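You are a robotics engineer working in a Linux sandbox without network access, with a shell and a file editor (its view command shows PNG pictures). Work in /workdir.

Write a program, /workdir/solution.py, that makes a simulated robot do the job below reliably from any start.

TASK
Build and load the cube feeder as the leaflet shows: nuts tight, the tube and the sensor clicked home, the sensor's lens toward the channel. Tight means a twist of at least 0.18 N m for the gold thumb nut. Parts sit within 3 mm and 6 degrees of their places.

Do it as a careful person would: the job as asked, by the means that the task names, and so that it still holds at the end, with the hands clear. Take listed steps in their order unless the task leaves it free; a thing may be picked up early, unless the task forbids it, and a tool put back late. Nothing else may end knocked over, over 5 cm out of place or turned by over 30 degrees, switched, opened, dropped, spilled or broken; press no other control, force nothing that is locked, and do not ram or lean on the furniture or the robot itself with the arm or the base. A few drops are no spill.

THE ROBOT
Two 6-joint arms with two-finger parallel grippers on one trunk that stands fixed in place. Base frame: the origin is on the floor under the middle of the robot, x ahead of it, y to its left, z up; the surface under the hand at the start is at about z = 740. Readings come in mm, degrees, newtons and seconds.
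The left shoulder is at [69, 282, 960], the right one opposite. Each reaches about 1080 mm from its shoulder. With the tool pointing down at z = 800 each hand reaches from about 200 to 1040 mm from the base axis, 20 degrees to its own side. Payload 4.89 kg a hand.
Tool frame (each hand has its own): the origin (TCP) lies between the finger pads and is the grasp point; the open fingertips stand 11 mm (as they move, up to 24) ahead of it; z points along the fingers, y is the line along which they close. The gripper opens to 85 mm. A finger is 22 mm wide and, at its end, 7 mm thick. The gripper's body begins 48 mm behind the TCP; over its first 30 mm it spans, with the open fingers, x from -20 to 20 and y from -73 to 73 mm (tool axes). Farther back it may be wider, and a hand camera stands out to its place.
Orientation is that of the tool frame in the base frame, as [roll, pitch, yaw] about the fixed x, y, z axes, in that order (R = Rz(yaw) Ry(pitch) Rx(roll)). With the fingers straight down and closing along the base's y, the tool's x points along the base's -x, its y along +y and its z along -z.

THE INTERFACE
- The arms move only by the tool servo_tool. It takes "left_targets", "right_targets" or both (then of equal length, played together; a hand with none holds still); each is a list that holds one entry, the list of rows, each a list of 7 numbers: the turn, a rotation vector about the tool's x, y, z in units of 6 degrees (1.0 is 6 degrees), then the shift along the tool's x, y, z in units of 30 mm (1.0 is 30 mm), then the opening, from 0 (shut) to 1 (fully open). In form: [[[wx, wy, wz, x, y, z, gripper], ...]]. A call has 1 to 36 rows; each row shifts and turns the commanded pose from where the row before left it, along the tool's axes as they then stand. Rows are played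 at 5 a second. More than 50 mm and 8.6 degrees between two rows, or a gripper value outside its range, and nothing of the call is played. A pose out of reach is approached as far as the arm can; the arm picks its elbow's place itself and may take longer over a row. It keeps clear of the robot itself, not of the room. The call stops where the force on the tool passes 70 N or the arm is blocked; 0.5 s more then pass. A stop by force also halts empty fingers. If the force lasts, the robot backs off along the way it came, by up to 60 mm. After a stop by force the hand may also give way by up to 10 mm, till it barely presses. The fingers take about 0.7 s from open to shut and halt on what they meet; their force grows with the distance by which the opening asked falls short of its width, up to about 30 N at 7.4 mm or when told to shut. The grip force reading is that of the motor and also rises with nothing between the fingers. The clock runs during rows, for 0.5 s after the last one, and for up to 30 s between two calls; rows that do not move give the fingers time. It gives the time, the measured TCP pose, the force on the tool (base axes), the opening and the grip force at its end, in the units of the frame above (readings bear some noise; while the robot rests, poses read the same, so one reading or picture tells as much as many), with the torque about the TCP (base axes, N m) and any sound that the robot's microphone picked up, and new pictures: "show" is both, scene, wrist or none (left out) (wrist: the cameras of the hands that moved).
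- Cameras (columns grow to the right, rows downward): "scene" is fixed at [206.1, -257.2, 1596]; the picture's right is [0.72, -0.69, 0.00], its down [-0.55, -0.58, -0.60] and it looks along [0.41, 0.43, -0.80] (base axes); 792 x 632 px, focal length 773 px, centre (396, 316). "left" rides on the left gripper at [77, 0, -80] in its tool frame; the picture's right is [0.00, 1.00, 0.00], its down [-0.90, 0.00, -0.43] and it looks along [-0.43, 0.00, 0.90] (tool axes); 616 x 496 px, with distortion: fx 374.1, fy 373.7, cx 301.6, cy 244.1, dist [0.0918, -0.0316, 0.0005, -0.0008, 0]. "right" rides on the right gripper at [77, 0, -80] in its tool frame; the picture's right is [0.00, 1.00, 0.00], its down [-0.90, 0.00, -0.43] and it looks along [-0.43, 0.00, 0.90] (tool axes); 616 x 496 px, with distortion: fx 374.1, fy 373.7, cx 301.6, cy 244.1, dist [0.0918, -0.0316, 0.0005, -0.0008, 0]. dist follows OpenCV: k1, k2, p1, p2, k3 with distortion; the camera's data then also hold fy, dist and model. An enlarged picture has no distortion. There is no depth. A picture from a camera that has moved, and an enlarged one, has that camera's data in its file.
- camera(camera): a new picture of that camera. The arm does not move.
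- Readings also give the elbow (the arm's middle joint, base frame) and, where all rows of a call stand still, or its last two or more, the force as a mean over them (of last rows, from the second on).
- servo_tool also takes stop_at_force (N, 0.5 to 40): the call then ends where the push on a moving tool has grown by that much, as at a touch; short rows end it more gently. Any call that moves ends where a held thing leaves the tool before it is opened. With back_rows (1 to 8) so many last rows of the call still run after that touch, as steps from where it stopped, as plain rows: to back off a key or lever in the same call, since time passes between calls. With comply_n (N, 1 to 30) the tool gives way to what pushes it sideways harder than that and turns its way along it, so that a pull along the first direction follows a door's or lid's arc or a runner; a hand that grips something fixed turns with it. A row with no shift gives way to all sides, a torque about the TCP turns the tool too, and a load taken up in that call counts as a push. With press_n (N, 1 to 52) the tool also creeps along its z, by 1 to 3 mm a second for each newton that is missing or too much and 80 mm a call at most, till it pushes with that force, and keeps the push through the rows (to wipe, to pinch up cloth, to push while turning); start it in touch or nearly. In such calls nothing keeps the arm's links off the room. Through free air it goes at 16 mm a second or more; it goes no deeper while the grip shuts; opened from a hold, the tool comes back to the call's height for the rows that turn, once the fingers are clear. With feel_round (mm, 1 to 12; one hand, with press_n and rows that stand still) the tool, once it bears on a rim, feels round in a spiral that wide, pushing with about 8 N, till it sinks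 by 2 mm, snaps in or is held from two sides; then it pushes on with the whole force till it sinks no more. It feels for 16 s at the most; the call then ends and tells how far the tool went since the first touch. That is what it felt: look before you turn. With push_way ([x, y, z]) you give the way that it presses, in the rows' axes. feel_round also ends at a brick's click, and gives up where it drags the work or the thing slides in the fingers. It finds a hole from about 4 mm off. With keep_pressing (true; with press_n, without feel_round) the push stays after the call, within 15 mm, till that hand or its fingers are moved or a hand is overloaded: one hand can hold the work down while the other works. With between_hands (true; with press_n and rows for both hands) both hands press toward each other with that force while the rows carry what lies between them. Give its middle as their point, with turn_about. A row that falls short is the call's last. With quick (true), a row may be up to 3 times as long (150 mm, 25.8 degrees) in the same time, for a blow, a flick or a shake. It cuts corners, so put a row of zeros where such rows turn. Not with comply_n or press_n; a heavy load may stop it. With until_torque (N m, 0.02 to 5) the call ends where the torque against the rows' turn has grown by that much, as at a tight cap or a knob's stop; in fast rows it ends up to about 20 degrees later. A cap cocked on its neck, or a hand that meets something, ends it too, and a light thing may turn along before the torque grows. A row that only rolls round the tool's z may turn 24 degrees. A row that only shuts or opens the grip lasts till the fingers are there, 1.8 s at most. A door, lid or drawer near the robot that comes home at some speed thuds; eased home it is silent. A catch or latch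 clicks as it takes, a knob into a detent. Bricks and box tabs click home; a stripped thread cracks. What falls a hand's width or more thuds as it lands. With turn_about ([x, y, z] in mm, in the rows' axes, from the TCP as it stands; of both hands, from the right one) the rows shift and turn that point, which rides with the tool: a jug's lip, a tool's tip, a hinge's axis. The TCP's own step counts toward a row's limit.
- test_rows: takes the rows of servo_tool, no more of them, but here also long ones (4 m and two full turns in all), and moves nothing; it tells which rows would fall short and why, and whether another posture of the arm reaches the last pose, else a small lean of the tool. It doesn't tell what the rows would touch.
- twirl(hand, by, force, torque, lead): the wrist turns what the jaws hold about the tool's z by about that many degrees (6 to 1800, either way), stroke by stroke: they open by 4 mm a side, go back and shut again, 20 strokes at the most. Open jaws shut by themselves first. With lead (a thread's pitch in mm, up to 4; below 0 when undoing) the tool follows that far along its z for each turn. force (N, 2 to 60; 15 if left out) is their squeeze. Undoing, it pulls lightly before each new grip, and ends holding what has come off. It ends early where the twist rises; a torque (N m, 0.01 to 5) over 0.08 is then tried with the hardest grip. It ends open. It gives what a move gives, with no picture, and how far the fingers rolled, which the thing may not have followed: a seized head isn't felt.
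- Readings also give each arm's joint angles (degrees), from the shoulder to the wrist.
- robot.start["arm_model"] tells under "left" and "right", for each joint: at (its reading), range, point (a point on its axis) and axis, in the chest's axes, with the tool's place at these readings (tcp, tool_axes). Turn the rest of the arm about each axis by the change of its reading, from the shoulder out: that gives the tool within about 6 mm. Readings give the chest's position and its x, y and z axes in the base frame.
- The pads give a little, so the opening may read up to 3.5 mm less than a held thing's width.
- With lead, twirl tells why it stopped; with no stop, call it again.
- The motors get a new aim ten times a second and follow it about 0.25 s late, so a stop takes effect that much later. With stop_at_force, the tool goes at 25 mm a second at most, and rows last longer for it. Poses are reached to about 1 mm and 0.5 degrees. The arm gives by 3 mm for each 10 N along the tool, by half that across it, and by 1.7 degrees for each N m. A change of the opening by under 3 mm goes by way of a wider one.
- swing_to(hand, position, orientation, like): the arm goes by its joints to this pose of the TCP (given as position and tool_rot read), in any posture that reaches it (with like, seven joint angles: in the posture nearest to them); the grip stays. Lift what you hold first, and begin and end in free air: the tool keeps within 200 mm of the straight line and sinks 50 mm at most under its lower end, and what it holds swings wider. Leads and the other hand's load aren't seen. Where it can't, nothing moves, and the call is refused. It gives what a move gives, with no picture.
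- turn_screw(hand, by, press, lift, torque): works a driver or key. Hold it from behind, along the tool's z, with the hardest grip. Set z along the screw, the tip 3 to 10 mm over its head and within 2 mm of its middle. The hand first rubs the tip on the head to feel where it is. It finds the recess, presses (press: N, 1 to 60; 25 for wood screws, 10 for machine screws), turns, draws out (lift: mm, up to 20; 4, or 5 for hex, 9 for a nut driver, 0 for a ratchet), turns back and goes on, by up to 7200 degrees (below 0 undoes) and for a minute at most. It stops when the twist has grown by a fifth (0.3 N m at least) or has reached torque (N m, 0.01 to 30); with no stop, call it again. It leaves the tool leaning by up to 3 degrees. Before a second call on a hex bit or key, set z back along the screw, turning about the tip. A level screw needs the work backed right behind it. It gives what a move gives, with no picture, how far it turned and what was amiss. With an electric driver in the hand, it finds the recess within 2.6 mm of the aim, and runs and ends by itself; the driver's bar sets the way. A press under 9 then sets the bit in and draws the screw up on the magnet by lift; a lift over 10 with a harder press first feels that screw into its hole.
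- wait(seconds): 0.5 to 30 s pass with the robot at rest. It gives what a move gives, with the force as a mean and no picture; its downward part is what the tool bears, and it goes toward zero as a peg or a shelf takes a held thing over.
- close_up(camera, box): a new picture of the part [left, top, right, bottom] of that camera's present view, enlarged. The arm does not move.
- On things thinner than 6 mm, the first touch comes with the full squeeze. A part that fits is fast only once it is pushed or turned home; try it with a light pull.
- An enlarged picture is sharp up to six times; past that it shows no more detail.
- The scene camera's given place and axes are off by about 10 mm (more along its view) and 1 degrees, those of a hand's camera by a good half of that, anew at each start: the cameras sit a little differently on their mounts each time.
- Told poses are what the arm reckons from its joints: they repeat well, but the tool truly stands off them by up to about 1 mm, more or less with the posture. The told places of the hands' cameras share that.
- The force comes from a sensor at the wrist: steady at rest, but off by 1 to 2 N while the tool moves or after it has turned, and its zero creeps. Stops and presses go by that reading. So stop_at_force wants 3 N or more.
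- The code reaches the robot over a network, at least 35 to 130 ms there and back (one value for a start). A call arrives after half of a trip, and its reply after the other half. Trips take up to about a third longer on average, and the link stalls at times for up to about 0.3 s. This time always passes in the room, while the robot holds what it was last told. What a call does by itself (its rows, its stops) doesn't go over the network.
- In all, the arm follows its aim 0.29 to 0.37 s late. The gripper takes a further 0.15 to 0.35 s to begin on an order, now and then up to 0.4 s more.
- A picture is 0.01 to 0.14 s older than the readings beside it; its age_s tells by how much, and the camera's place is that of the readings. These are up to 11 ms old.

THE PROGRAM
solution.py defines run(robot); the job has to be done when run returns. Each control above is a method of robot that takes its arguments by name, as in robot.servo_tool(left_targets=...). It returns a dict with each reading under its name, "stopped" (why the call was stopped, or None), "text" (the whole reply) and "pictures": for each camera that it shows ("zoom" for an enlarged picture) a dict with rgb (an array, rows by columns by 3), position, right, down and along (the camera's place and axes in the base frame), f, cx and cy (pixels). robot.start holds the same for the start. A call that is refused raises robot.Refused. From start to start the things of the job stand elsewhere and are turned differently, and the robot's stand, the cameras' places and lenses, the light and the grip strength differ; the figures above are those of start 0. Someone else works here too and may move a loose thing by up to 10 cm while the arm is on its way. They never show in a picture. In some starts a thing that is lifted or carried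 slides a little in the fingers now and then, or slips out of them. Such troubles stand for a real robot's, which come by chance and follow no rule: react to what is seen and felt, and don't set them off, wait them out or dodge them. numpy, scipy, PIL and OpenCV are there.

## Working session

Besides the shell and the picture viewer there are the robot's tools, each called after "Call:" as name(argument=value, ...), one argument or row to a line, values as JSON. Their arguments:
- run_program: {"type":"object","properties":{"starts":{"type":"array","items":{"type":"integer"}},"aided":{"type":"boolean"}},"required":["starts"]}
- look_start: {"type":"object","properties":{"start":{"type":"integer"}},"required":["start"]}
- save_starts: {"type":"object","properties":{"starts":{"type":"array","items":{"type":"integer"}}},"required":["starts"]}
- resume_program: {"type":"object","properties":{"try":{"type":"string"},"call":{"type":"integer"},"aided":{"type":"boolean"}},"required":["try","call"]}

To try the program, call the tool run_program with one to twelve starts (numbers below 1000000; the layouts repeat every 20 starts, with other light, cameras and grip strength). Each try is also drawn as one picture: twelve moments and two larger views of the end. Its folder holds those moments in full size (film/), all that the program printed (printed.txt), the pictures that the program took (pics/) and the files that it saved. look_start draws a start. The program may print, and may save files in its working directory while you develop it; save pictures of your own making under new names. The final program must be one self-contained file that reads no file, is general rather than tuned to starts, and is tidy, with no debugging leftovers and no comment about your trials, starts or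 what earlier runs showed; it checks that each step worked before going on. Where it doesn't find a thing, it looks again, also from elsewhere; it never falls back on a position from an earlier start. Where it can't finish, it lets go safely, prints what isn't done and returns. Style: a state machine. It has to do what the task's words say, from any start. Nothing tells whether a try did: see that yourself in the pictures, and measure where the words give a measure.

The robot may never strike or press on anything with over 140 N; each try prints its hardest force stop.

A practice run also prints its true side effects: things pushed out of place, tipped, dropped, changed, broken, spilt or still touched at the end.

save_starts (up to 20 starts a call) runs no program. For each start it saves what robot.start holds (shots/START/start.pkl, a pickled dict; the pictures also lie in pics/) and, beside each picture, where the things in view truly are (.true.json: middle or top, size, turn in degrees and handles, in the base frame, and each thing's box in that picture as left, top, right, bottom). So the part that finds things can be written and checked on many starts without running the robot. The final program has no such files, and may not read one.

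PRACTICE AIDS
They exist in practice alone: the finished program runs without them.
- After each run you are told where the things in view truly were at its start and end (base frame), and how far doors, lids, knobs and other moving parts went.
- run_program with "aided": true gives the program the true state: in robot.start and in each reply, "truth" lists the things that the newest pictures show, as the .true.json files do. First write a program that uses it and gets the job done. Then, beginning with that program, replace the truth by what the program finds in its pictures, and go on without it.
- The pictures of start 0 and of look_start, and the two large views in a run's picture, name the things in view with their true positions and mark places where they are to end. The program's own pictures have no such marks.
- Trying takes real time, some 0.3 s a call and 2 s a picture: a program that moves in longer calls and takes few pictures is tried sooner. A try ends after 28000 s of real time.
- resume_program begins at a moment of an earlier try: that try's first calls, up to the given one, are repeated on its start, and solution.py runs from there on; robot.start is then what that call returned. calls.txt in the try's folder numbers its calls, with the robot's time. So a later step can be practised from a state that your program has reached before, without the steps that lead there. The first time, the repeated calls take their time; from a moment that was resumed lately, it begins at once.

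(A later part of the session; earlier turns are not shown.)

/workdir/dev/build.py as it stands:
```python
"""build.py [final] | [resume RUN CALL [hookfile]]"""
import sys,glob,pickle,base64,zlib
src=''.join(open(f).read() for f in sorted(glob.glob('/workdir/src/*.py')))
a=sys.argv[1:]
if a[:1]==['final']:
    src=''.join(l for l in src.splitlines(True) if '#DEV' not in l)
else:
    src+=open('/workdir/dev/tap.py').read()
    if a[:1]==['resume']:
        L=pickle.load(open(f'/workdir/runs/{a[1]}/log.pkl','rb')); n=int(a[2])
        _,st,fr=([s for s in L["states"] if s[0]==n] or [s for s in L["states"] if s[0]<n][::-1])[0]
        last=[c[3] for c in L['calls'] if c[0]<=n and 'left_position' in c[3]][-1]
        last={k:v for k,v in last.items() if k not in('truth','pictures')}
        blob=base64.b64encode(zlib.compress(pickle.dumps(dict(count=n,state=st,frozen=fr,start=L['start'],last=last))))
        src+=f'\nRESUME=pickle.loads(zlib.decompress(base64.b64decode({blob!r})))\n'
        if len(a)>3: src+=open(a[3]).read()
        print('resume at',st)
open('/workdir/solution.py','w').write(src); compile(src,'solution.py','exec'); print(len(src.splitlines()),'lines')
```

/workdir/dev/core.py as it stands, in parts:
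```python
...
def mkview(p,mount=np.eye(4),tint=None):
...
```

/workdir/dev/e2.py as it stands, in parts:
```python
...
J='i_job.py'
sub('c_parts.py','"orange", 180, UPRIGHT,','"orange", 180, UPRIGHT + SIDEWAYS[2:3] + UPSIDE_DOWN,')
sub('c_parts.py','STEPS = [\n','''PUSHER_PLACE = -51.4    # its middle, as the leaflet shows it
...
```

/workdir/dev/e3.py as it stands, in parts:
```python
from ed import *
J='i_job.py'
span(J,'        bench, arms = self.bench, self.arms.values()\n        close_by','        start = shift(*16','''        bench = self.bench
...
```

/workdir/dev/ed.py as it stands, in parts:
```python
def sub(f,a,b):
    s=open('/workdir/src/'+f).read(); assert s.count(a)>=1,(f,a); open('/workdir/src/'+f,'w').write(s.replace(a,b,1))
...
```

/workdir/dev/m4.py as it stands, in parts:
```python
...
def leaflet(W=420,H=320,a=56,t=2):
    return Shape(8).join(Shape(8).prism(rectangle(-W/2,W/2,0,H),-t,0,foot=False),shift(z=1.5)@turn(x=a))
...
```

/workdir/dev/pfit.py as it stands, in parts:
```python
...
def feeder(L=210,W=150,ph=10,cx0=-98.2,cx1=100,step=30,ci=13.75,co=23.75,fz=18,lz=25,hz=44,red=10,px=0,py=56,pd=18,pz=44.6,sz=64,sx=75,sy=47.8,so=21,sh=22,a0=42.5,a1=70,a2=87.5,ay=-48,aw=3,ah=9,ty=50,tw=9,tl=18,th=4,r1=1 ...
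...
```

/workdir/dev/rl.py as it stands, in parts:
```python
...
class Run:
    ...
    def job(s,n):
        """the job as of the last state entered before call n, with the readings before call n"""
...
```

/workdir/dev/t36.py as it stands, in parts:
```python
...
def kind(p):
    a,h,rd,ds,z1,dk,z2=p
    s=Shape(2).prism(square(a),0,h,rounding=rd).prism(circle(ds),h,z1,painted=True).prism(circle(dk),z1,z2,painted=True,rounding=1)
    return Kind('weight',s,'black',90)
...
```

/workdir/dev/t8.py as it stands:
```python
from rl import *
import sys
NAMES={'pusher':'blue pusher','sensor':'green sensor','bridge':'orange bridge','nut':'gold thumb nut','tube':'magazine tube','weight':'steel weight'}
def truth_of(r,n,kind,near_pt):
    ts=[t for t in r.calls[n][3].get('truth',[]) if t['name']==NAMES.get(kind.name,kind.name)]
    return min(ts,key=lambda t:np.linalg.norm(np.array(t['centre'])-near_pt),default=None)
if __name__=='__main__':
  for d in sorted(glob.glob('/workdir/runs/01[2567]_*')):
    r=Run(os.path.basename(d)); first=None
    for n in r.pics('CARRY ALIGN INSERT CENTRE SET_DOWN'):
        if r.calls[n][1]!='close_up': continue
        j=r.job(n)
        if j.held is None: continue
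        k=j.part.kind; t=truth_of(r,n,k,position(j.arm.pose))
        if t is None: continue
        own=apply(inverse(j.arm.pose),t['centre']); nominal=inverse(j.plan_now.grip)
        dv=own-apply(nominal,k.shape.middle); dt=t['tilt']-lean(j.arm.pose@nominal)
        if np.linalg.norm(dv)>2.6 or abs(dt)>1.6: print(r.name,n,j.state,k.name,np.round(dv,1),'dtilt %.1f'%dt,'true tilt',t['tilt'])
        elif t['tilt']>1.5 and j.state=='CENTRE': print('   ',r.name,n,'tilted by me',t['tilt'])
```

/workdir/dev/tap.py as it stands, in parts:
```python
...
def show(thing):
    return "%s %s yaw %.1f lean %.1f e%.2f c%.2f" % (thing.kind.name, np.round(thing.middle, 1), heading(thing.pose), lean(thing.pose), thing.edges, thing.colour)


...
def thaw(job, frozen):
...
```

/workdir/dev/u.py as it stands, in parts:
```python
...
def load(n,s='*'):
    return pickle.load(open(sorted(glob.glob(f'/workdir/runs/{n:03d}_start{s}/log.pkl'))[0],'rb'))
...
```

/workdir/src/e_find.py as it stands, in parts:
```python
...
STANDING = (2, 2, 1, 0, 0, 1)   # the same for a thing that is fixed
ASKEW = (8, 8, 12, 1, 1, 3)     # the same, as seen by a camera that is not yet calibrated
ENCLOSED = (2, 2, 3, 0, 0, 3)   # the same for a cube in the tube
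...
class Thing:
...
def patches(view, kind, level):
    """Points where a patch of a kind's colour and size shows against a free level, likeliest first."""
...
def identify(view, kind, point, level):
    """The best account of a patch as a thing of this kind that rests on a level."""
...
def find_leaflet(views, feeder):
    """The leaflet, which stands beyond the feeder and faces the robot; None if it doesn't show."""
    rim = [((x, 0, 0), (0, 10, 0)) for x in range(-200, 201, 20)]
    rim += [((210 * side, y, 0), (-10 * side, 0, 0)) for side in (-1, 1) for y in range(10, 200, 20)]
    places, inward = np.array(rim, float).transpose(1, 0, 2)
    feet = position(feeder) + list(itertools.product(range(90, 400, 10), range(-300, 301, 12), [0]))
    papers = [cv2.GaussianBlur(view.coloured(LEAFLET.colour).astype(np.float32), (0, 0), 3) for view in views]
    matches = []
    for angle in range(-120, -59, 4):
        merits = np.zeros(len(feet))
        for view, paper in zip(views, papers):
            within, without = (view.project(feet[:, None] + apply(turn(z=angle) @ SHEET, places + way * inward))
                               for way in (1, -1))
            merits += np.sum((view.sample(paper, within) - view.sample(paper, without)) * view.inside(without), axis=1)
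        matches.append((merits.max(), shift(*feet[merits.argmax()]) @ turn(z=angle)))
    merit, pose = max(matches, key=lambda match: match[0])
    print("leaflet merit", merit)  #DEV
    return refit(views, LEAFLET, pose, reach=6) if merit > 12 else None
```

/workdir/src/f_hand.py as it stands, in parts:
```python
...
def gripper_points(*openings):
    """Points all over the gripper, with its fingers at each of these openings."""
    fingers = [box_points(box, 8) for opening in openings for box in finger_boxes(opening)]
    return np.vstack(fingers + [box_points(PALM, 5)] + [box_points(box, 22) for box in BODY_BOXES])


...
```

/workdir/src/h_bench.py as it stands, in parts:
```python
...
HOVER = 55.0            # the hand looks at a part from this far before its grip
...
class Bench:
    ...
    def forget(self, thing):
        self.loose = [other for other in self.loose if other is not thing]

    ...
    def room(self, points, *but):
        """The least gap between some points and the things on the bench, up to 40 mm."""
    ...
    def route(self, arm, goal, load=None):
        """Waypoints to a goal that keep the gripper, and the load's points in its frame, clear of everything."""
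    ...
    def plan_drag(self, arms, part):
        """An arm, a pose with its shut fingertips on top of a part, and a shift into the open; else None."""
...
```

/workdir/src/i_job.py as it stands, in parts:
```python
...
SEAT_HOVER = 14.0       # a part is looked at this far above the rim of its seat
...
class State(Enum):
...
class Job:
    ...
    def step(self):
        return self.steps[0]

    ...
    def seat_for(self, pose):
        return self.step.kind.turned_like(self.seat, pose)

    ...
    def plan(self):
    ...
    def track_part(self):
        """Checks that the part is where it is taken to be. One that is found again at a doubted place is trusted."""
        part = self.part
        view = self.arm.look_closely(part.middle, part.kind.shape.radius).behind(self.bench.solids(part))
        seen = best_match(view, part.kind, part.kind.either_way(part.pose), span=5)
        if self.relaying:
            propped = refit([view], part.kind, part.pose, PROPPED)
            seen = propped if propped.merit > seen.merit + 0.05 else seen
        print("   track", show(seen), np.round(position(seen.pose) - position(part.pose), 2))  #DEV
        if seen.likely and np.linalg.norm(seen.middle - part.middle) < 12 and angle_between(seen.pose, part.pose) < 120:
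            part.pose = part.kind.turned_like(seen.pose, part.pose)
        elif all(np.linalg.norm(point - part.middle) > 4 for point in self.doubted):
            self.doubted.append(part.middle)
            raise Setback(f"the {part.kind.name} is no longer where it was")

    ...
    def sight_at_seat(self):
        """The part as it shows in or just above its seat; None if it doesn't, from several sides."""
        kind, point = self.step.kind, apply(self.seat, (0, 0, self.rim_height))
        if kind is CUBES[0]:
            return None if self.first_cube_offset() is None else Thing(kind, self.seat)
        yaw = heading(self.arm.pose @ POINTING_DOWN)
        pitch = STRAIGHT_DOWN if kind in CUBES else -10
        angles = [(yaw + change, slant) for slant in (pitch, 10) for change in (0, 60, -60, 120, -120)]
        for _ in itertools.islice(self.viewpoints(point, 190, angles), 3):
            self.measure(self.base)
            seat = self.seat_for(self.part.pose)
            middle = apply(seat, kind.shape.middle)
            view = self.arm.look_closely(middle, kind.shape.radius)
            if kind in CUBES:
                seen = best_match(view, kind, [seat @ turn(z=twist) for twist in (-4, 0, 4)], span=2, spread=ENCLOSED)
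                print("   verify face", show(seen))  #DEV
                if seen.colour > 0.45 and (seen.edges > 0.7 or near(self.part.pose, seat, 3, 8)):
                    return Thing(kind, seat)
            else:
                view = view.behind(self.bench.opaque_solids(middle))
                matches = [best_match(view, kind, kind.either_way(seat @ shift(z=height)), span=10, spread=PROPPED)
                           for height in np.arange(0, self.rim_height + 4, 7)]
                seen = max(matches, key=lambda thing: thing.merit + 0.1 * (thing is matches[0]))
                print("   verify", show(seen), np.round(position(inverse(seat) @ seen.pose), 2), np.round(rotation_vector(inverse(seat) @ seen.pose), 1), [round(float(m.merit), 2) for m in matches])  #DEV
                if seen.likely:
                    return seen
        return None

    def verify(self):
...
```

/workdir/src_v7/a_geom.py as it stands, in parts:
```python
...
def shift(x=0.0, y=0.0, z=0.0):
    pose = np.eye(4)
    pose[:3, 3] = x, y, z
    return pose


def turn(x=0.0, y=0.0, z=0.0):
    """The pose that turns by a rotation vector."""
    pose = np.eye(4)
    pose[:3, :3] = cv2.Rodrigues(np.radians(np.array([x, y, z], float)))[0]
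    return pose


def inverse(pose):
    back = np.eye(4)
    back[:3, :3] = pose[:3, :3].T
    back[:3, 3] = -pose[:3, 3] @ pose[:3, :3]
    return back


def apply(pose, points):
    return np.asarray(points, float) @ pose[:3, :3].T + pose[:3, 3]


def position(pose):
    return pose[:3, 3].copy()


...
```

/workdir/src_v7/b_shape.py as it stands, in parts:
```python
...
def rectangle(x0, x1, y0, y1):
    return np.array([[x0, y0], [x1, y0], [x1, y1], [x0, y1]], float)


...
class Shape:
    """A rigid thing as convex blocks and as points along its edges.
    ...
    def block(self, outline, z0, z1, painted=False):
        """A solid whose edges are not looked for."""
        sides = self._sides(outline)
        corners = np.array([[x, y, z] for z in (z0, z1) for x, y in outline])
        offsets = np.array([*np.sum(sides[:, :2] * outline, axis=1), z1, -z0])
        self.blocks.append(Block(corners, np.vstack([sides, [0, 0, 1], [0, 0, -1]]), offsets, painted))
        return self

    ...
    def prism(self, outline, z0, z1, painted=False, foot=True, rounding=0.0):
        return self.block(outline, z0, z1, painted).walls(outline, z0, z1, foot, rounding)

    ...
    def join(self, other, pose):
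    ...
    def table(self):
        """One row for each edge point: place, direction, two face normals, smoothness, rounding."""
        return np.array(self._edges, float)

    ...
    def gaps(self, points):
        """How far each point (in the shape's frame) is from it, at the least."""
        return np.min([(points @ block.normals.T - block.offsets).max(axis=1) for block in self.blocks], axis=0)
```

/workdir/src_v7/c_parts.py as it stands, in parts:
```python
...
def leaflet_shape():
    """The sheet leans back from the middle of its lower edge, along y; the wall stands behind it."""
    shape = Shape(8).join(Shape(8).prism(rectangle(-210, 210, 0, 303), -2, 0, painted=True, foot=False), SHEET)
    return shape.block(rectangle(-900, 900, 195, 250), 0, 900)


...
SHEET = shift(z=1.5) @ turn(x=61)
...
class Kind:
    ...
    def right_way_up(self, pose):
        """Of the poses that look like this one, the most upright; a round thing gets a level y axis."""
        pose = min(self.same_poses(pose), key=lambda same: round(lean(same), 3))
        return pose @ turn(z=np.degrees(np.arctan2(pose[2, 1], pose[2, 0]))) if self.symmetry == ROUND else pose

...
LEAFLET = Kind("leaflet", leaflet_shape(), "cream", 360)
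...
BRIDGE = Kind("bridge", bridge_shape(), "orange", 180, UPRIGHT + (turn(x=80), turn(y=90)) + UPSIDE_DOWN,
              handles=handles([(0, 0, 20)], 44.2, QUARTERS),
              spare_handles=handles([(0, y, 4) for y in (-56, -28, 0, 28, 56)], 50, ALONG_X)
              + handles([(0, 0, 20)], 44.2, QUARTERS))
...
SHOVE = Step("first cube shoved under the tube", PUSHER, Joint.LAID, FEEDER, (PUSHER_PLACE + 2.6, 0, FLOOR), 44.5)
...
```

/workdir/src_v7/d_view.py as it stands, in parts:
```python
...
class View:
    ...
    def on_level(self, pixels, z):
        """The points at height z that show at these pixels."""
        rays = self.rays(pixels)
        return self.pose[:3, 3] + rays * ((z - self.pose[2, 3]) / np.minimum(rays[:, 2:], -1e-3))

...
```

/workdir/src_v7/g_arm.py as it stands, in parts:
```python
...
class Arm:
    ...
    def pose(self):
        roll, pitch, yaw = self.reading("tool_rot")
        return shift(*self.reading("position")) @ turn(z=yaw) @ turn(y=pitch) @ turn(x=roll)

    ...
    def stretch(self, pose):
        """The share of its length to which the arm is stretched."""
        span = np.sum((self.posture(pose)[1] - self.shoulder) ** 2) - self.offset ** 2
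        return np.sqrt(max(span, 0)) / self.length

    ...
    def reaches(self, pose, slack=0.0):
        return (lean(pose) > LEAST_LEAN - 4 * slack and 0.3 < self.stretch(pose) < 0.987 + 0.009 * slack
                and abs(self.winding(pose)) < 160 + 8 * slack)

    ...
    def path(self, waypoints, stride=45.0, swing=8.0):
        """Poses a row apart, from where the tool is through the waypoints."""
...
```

View /workdir/pics/a.png

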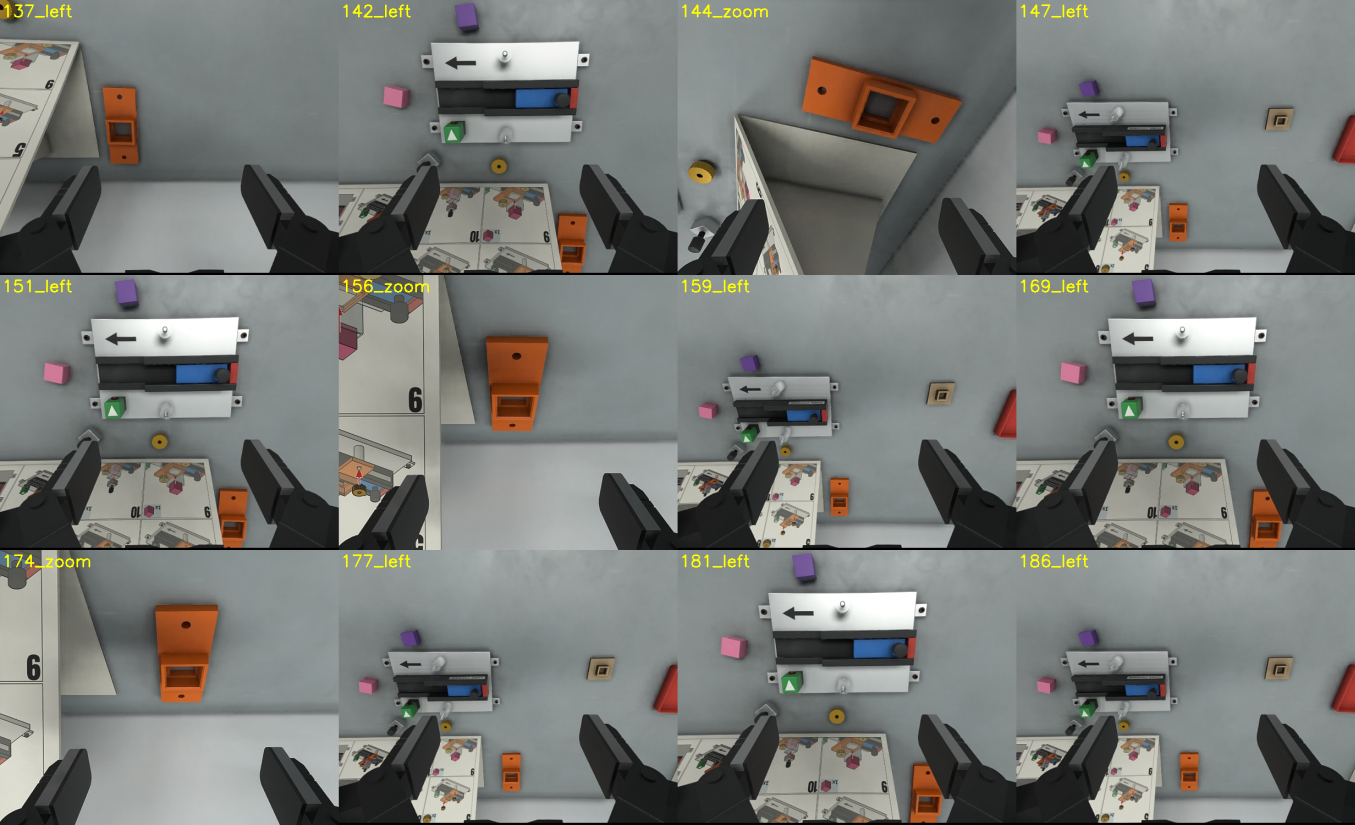

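```bash
cd /workdir/dev; cat t24.py | head -50; python - <<'E'
from t8 import *
for n in ('137_left','144_zoom','156_zoom'):
    p=json.load(open(f'/workdir/runs/040_start139/pics/{n}.json')); print(n,{k:p[k] for k in p if k in('position','along','f')})
r=Run('041_start139'); print([(s[0],s[1]) for s in r.L['states'] if s[1]=='PLAN']); j=r.job(120); print(j.bench.leaflet.pose, j.arms['left'].correction)
def V(n):
    p=json.load(open(f'/workdir/runs/040_start139/pics/{n}.json')); p['rgb']=np.array(Image.open(f'/workdir/runs/040_start139/pics/{n}.png'))[...,:3]; return mkview(p,j.arms['left'].correction,j.arms['left'].tint)
L=j.bench.leaflet.pose
for n,px in (('137_left',(98/.55,156/.55)),('144_zoom',((917-678)/.55,153/.55)),('156_zoom',((475-339)/.55,(423-275)/.55))):
    v=V(n); print(n,apply(inverse(L),v.on_level(px,740)))
v=V('156_zoom'); t=identify(v,BRIDGE,patches(v,BRIDGE,740)[0],740); print(show(t),apply(inverse(L),t.middle))
E
```

```text
from rl import *
import sys,time
part=int(sys.argv[1]); only=sys.argv[3:]; every=int(sys.argv[2])
o=pickle.load(open(f'/tmp/drops{part}.pkl','rb')); runs={}; out=[]
for i,(name,n,k,E) in enumerate(o):
    if (only and k.split()[-1] not in only) or i%every: continue
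    r=runs.get(name) or runs.setdefault(name,Run(name)); j=r.job(n); K=KINDS[k]; b=j.bench; step=j.step; arms=list(j.arms.values())
    E=K.right_way_up(E); t=Thing(K,E); b.loose.append(t); j.part=t
    seat=shift(z=j.rim_height-8)@j.seat if step.joint is Joint.DROPPED else j.seat
    res=[]; t0=time.time()
    if np.linalg.norm((E-j.seat)[:2,3])<3 and lean(E)<6 and E[2,3]<j.seat[2,3]+j.rim_height-2: res=['in']
    else:
      for leg in range(6):
        if b.plan(arms,t,fitting_grips(K,(0,) if K is NUT else (0,15,-15,30,-30)),[seat]): res.append('seat'); break
        p=b.plan_relay(arms,t)
        if p is None:
            d=b.plan_drag(arms,t)
            if d is None: res.append('NONE'); break
            res.append('drag'); t.pose=shift(*d[2])@t.pose; continue
        t.pose=K.right_way_up(p.target); res.append(round(lean(t.pose)))
      else: res.append('LOOP')
    out.append((part,i,name,n,k,E,res,time.time()-t0,apply(inverse(b.feeder.pose),apply(E,K.shape.middle))))
pickle.dump(out,open(f'/tmp/t24_{part}.pkl','wb'))
137_left {'position': [786.2, 305.9, 1057.2], 'along': [0.4298, 0.0031, -0.903], 'f': 374.1}
144_zoom {'position': [874.7, 331.1, 949.1], 'along': [0.1682, -0.63, -0.7582], 'f': 462.2}
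156_zoom {'position': [725.6, 225.0, 904.8], 'along': [0.8691, -0.0005, -0.4945], 'f': 463.3}
[(58, 'PLAN'), (81, 'PLAN'), (104, 'PLAN'), (126, 'PLAN'), (159, 'PLAN'), (193, 'PLAN'), (216, 'PLAN'), (246, 'PLAN'), (274, 'PLAN'), (313, 'PLAN')]
[[ -0.01    1.      0.    798.031]
 [ -1.     -0.01    0.    -26.916]
 [  0.      0.      1.    740.143]
 [  0.      0.      0.      1.   ]] [[ 1.    -0.008 -0.005 -1.329]
 [ 0.008  1.     0.011  3.282]
 [ 0.005 -0.011  1.    -9.899]
 [ 0.     0.     0.     1.   ]]
137_left [[-207.842  190.389   -0.143]]
144_zoom [[-208.267  192.572   -0.143]]
156_zoom [[-209.439  194.144   -0.143]]
bridge [924.7 229.4 751. ] yaw 88.7 lean 0.0 e0.59 c0.91 [-257.619  124.092   10.857]
```

```bash
cd /workdir/dev; python - <<'E'
from ed import *
sub('c_parts.py','''    """The sheet leans back from the middle of its lower edge, along y; the wall stands behind it."""
    shape = Shape(8).join(Shape(8).prism(rectangle(-210, 210, 0, 303), -2, 0, painted=True, foot=False), SHEET)
''','''    """The sheet leans back from the middle of its lower edge, along y, onto a prop; the wall stands behind it."""
    shape = Shape(8).join(Shape(8).prism(rectangle(-210, 210, 0, 303), -2, 0, painted=True, foot=False), SHEET)
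    shape.join(Shape(8).block(np.array([(3, 0), (193, 0), (149, 263)], float), -210, 210), turn(z=90) @ turn(x=90))
''')
E
cat > t60.py <<'E'
"""moved parts: plan + routes, simulated"""
from t8 import *
import time, multiprocessing as mp
def put(arm,pose,width=None):
    arm.reply=dict(arm.reply); arm.reply[f'{arm.name}_position']=position(pose); arm.reply[f'{arm.name}_tool_rot']=Rotation.from_matrix(pose[:3,:3]).as_euler('xyz',degrees=True); arm.aim=pose
    if width is not None: arm.reply[f'{arm.name}_width']=width
def simulate(j,t):
    b=j.bench; arms=list(j.arms.values()); step=j.step; K=t.kind; res=[]; b.in_vain=[]; j.tries.clear(); j.part=t
    for leg in range(13):
        for a in arms: put(a,a.home,85); a.opening=85
        try:
            import io,contextlib
            with contextlib.redirect_stdout(io.StringIO()): st=j.plan()
            if st is State.DRAG:
                d=b.plan_drag(arms,t)
                if d is None: return res+['NONE']
                b.in_vain.append(shift(*d[2])@d[1]); a=d[0]; put(a,a.home,1); a.opening=1
                try: b.route(a,d[1]@shift(z=-HOVER/2))
                except Setback: res.append('x-drag'); continue
                res.append('drag'); t.pose=shift(*d[2])@t.pose; continue
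            p=j.plan_now; a=p.arm; a.opening=p.opening; tool=t.pose@p.grip.pose
            try: b.route(a,tool@shift(z=-HOVER))
            except Setback: res.append('x-appr'); b.in_vain.append(tool); continue
            b.forget(t); held=inverse(p.grip.pose); put(a,shift(*p.way_out)@tool,p.grip.width); a.opening=0
            goal=shift(z=25)@p.target@p.grip.pose if j.relaying else shift(z=j.rim_height+SEAT_HOVER)@j.seat_for(p.target)@p.grip.pose
            try: b.route(a,goal,apply(held,K.shape.table[::3,:3]))
            except Setback: return res+['X-CARRY']
            finally: b.loose.append(t)
            if not j.relaying: return res+['seat']
            res.append('relay'); t.pose=K.right_way_up(p.target)
        except Setback as e: return res+[str(e)]
    return res+['LOOP']
def one(a):
    name,seed=a; r=Run(name); out=[]; rng=np.random.default_rng(seed); done=set()
    for st in [s for s in r.L['states'] if s[1]=='PLAN']:
        j=r.job(st[0]+1); thaw(j,st[2])
        if j.step.title in done or j.step is SHOVE: continue
        done.add(j.step.title); t=j.part; home=t.pose; b=j.bench
        cands=[]
        for _ in range(60):
            E=shift(*apply(turn(z=rng.uniform(0,360)),(rng.uniform(30,100),0,0)))@home@turn(z=rng.uniform(-25,25))
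            pts=Thing(t.kind,E).points
            if b.room(pts,t)>4: cands.append((b.room(np.array([apply(E,t.kind.shape.middle)+(0,0,h) for h in (0,30)]),t)+0.3*LEAFLET.shape.gaps(apply(inverse(b.leaflet.pose),[apply(E,t.kind.shape.middle)+(0,0,100)]))[0],E))
        cands.sort(key=lambda c:c[0])
        for rank in (0,4):
            if rank>=len(cands): continue
            E=t.pose=cands[rank][1]; t0=time.time(); res=simulate(j,t)
            out.append((name,st[0],t.kind.name,rank,E,res,time.time()-t0))
    return out
if __name__=='__main__':
    by={}
    for d in sorted(glob.glob('/workdir/runs/03[26]_*')+glob.glob('/workdir/runs/041_*')): by[int(d.split('start')[1])%20]=os.path.basename(d)
    with mp.Pool(2) as p: R=sum(p.map(one,[(n,k) for k,n in by.items()],1),[])
    pickle.dump(R,open('/tmp/moved.pkl','wb')); print(len(by),len(R),Counter(' '.join(x[5]) for x in R))
    for x in R:
        if x[5] not in(['seat'],['relay','seat']): print(x[0],x[1],x[2],x[3],np.round(position(x[4])[:2]),' '.join(x[5]),round(x[6]))
E
time python t60.py
```

```text
20 400 Counter({'seat': 379, 'relay seat': 21})
real	2m26.474s
user	4m41.918s
sys	0m0.469s
```

```bash
cd /workdir/dev; cat > t61.py <<'E'
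from t60 import *
r=Run('041_start139'); st=[s for s in r.L['states'] if s[1]=='PLAN'][2]
for dx,dy in ((0,0),(0,-5),(0,5),(-20,0),(-50,0),(10,-10)):
    j=r.job(st[0]+1); thaw(j,st[2]); t=j.part; t.pose=shift(924.7+dx,229.4+dy,740.1)@turn(z=88.7)
    print(dx,dy,simulate(j,t))
j=r.job(st[0]+1); thaw(j,st[2]); t=j.part; t.pose=shift(924.7,229.4,740.1)@turn(z=88.7); print(j.plan()); p=j.plan_now; a=p.arm; b=j.bench
goal=t.pose@p.grip.pose@shift(z=-HOVER); print(np.round(goal,2),a.stretch(goal))
for h in range(0,260,20): print(h,round(b.room(apply(shift(z=h)@goal,gripper_points(85,p.opening))),1),round(b.room(apply(shift(z=h)@goal,gripper_points(p.opening))),1),round(b.room(apply(goal@shift(z=-h),gripper_points(85,p.opening))),1),a.reaches(shift(z=h)@goal,1))
E
python t61.py
```

```text
0 0 ['drag', 'seat']
0 -5 ['drag', 'drag', 'seat']
0 5 ['drag', 'seat']
-20 0 ['seat']
-50 0 ['seat']
10 -10 ['drag', 'drag', 'seat']
State.DRAGTraceback (most recent call last):
  File "/workdir/dev/t61.py", line 6, in <module>
    j=r.job(st[0]+1); thaw(j,st[2]); t=j.part; t.pose=shift(924.7,229.4,740.1)@turn(z=88.7); print(j.plan()); p=j.plan_now; a=p.arm; b=j.bench
                                                                                                                              ^^^^^
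AttributeError: 'NoneType' object has no attribute 'arm'
```

```bash
cd /workdir/dev; cat > t61.py <<'E'
from t60 import *
r=Run('041_start139'); st=[s for s in r.L['states'] if s[1]=='PLAN'][2]
del LEAFLET.shape.blocks[1]
for dx,dy in ((0,0),(0,-5),(0,5)):
    j=r.job(st[0]+1); thaw(j,st[2]); t=j.part; t.pose=shift(924.7+dx,229.4+dy,740.1)@turn(z=88.7)
    print(dx,dy,simulate(j,t))
E
python t61.py; for d in ../runs/041_*; do n=$(basename $d); echo -n "$n: "; grep -h "   foot" $d/trace.txt | awk '{printf "%s ", ($2=="None")?"N":sprintf("%.1f",$2)}'; echo; done
```

```text
0 0 ['x-appr', 'x-appr', 'x-drag', 'x-drag', 'drag', 'seat']
0 -5 ['x-appr', 'x-appr', 'x-drag', 'x-drag', 'drag', 'seat']
0 5 ['x-appr', 'x-appr', 'x-drag', 'x-drag', 'drag', 'seat']
041_start139: 2.8 3.0 2.8 2.6 -0.8 -0.4 
041_start143: -0.2 -0.4 -0.4 -0.4 -0.2 
041_start144: -0.8 -0.6 -1.0 -0.8 -0.8 
041_start145: 0.2 0.2 0.4 0.4 0.4 
041_start146: 5.8 5.8 0.8 1.0 2.2 1.0 1.2 
041_start147: -0.6 -0.6 -1.0 -1.2 -1.0 
041_start148: -1.2 -1.4 -1.4 -1.2 -1.2 
041_start149: -2.0 -1.8 -2.2 -1.8 -1.6 
041_start150: 3.4 3.2 1.0 0.8 0.6 0.6 
041_start151: 0.4 0.4 0.2 0.4 0.4 
041_start152: -1.8 -1.8 -0.2 -0.4 -0.2 
041_start153: -0.4 -0.6 -0.6 -0.6 -0.6 
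```

```bash
cd /workdir/dev; cat > t62.py <<'E'
"""margins of the checks: t62.py GLOB..."""
import re,glob,sys,collections,numpy as np
D=collections.defaultdict(list)
for f in sum((sorted(glob.glob(f'/workdir/runs/{g}_*/trace.txt')) for g in sys.argv[1:]),[]):
    name=f.split('/')[-2].replace('start',''); L=open(f).read().splitlines()
    for i,l in enumerate(L):
        m=re.match(r'   (verify|track|held|base|review|cal) (?:face )?([a-z ]+) \[.* e([\d.]+) c([\d.]+)',l)
        if m:
            if m[1]=='verify':
                nxt=next(x for x in L[i:] if x.startswith(('done','VERIFY')))
                if not nxt.startswith('done'): continue
                o=re.findall(r'\[([^\]]+)\]',l)
                if len(o)>2:
                    D['verify-offset',m[2]].append((-np.linalg.norm(np.array(o[1].split(),float)),0,name)); D['verify-angle',m[2]].append((-np.linalg.norm(np.array(o[2].split(),float)),0,name))
            if m[1]=='track' and 'no longer' in L[i+1]: continue
            if m[1]!='cal': D[m[1],m[2]].append((float(m[3]),float(m[4]),name))
        if l.startswith('   calibrated'): D['misfit',''].append((-float(l.split()[-1]),0,name))
        if l.startswith('leaflet merit'): D['leaflet',''].append((float(l.split()[-1]),0,name))
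for k in sorted(D):
    v=sorted(D[k]); print(*k,len(v),'med %.2f'%abs(np.median([x[0] for x in v])),' '.join(f'{abs(e):.2f}'+(f'/{c:.2f}' if c else '')+f'({n})' for e,c,n in v[:2]))
E
python t62.py 032 036 041
```

```text
base bridge 448 med 0.81 0.64/0.99(032_117) 0.65/0.96(036_125)
base feeder 581 med 0.92 0.73/0.40(036_121) 0.75(032_122)
held bridge 72 med 0.92 0.82/0.95(036_120) 0.85/0.95(032_111)
held nut 162 med 0.99 0.68/0.84(041_144) 0.74/0.88(041_144)
held pink cube 110 med 0.80 0.60/0.97(036_123) 0.61/0.99(036_123)
held purple cube 108 med 0.96 0.72/0.99(036_123) 0.74/0.97(036_116)
held pusher 89 med 0.81 0.36/0.93(036_125) 0.41/0.88(036_125)
held sensor 86 med 0.84 0.65/0.94(032_111) 0.70/0.86(041_144)
held tube 79 med 0.97 0.65/0.34(032_111) 0.70/0.35(036_123)
held weight 79 med 0.82 0.63/0.81(041_146) 0.66/0.90(032_111)
held white cube 110 med 0.83 0.52/0.99(032_112) 0.53/0.98(032_112)
leaflet  72 med 80.64 54.09(036_123) 58.87(036_125)
misfit  72 med 0.20 0.33(041_148) 0.29(041_152)
review pusher 362 med 0.92 0.70/0.94(036_129) 0.72/0.95(036_129)
track bridge 72 med 0.90 0.72/0.96(041_146) 0.74/0.98(036_129)
track nut 168 med 0.99 0.77/0.90(041_144) 0.82/0.96(041_153)
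track pink cube 72 med 0.98 0.57/0.95(041_146) 0.61/0.98(036_123)
track purple cube 72 med 1.00 0.82/0.98(041_145) 0.85/0.98(036_125)
track pusher 83 med 0.84 0.55/0.97(036_129) 0.59/0.96(032_122)
track sensor 82 med 0.86 0.71/0.93(032_102) 0.73/0.92(032_102)
track tube 80 med 0.98 0.63/0.98(032_112) 0.68/0.95(032_113)
track weight 82 med 0.82 0.68/0.86(032_112) 0.68/0.90(032_112)
track white cube 72 med 0.87 0.65/0.97(032_112) 0.71/0.98(036_121)
verify bridge 36 med 0.79 0.74/0.99(032_122) 0.76/0.99(032_111)
verify nut 72 med 0.96 0.90/0.85(032_117) 0.91/0.79(036_128)
verify pusher 38 med 0.91 0.73/0.97(036_126) 0.73/0.98(036_127)
verify sensor 36 med 0.88 0.70/0.73(032_122) 0.84/0.87(041_151)
verify tube 36 med 0.92 0.71/0.02(036_130) 0.74/0.15(036_126)
verify weight 36 med 0.87 0.79/0.92(041_150) 0.80/0.95(032_114)
verify-angle bridge 36 med 0.20 0.54(036_129) 0.41(036_125)
verify-angle nut 72 med 0.91 1.72(032_117) 1.71(036_120)
verify-angle pusher 38 med 0.63 1.44(041_145) 1.27(041_147)
verify-angle sensor 36 med 0.76 2.19(032_122) 1.76(036_129)
verify-angle tube 36 med 0.22 2.33(032_102) 0.71(036_128)
verify-angle weight 36 med 0.45 1.50(036_129) 1.32(036_120)
verify-offset bridge 36 med 0.94 1.45(036_126) 1.33(036_129)
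verify-offset nut 72 med 0.55 1.13(041_139) 1.02(041_145)
verify-offset pusher 38 med 0.72 2.35(036_125) 2.19(036_126)
verify-offset sensor 36 med 0.77 1.79(041_145) 1.76(032_112)
verify-offset tube 36 med 0.57 0.99(036_125) 0.94(036_116)
verify-offset weight 36 med 0.91 1.73(032_114) 1.54(041_147)
```

```bash
cd /workdir/dev; python - <<'E'
from ed import *
sub('i_job.py','''                if seen.likely:
                    return seen
        return None
''','''                if seen.likely or (self.fastened and seen.edges > 0.5):
                    return seen
        return None
''')
import re,glob,collections,numpy as np
D=collections.defaultdict(list)
for f in sorted(glob.glob('/workdir/runs/03[267]_*/trace.txt')+glob.glob('/workdir/runs/041_*/trace.txt')+glob.glob('/workdir/runs/02[458]_*/trace.txt')):
    s=open(f).read(); name=f.split('/')[-2]
    if '== REVIEW' not in s: continue
    part=s[s.index('== SURVEY'):s.index('== REVIEW')]
    best={}
    for m in re.finditer(r'seen ([a-z ]+) \[.* e([\d.]+) c([\d.]+) ([\d.]+)',part):
        e,c=float(m[2]),float(m[3])
        if e>.5 and c>.3 and e+c/2>.9 and float(m[4])>.6: best[m[1]]=1; D[m[1]].append((round(e+c/2,2),e,c,name))
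    if len(best)<10: print(name,'not found in survey:',set(D)-set(best))
for k,v in D.items(): print(k,len(v),sorted(v)[:3])
print(sorted(float(x) for f in glob.glob('/workdir/runs/0[234]*/trace.txt') for x in re.findall(r'verify tube .* e([\d.]+) c',open(f).read()))[::4])
E
```

```text
pusher 73 [(0.91, 0.57, 0.67, '032_start102'), (1.24, 0.77, 0.94, '037_start67'), (1.29, 0.81, 0.95, '032_start122')]
sensor 73 [(1.09, 0.67, 0.84, '037_start65'), (1.09, 0.67, 0.85, '025_start49'), (1.09, 0.67, 0.85, '041_start145')]
bridge 73 [(1.19, 0.71, 0.96, '037_start67'), (1.22, 0.74, 0.96, '025_start47'), (1.22, 0.74, 0.96, '041_start147')]
nut 147 [(1.35, 0.91, 0.88, '024_start37'), (1.36, 0.93, 0.87, '032_start117'), (1.37, 0.93, 0.88, '028_start57')]
sensor stand 73 [(1.18, 0.75, 0.86, '032_start113'), (1.22, 0.81, 0.82, '024_start33'), (1.24, 0.8, 0.88, '041_start153')]
purple cube 73 [(1.35, 0.87, 0.97, '028_start50'), (1.36, 0.88, 0.96, '036_start130'), (1.38, 0.89, 0.97, '028_start51')]
pink cube 73 [(1.31, 0.82, 0.98, '032_start102'), (1.31, 0.82, 0.99, '036_start102'), (1.31, 0.82, 0.99, '037_start62')]
weight 73 [(1.13, 0.68, 0.9, '024_start37'), (1.16, 0.71, 0.89, '025_start49'), (1.17, 0.72, 0.89, '024_start20')]
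white cube 73 [(1.27, 0.81, 0.91, '041_start144'), (1.3, 0.81, 0.98, '041_start139'), (1.3, 0.82, 0.97, '032_start119')]
tube 74 [(1.04, 0.81, 0.47, '032_start119'), (1.08, 0.76, 0.64, '041_start147'), (1.09, 0.83, 0.52, '024_start39')]
[0.19, 0.23, 0.25, 0.27, 0.31, 0.34, 0.44, 0.49, 0.51, 0.54, 0.68, 0.71, 0.78, 0.82, 0.83, 0.86, 0.86, 0.87, 0.88, 0.91, 0.93, 0.96, 0.97, 0.97, 0.99, 0.99, 0.99, 1.0, 1.0]
```

```bash
cd /workdir; python dev/build.py; cat > dev/chk.py <<'E'
"""chk.py RUNPREFIX: end state from the last truth of each thing (aided runs)"""
from rl import *
import sys
for d in sorted(glob.glob(f'/workdir/runs/{sys.argv[1]}_*')):
    r=Run(os.path.basename(d)); last={}
    for c in r.L['calls']:
        for t in c[3].get('truth',[]): last[t['name']]=t
    f=position(r.job(10**6).bench.feeder.pose); X,Y=round((f[0]-45)/50)*50+45,round((f[1]-10)/50)*50+10
    want={'blue pusher':(0,51.5,783,360),'green sensor':(48,-75,772,360),'orange bridge':(0,0,796,180),'magazine tube':(0,0,824,90),'purple cube':(0,0,770,90),'white cube':(0,0,795,90),'pink cube':(0,0,820,90),'steel weight':(0,0,855,90)}
    e={k:(np.linalg.norm(np.array(last[k]['centre'])-(X+w[0],Y+w[1],w[2])),abs((last[k]['yaw']+90+w[3]/2)%w[3]-w[3]/2)) for k,w in want.items()}
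    a=max(e,key=lambda k:e[k][0]); b=max(e,key=lambda k:e[k][1]); print(r.name,a,round(e[a][0],1),'|',b,e[b][1])
E
cd dev; python - <<'E'
from rl import *
r=Run('041_start145'); print([c[3]['truth'][0] for c in r.L['calls'] if c[3].get('truth')][0])
E
python chk.py 041
```

```text
2255 lines
{'name': 'blue pusher', 'centre': [865.0, 153.0, 765.0], 'size': [70.0, 25.0, 50.0], 'yaw': 82.0, 'tilt': 0, 'foot_top_z': [740.0, 790.0]}
041_start139 blue pusher 1.8 | purple cube 3.0
041_start143 blue pusher 1.5 | purple cube 4.0
041_start144 blue pusher 1.5 | purple cube 1.0
041_start145 blue pusher 2.5 | purple cube 1.0
041_start146 pink cube 1.4 | purple cube 2.0
041_start147 blue pusher 2.5 | white cube 4.0
041_start148 steel weight 2.2 | pink cube 2.0
041_start149 blue pusher 2.5 | purple cube 1.0
041_start150 blue pusher 1.5 | purple cube 2.0
041_start151 blue pusher 1.5 | white cube 3.0
041_start152 blue pusher 1.8 | purple cube 3.0
041_start153 blue pusher 1.5 | steel weight 1.0
```

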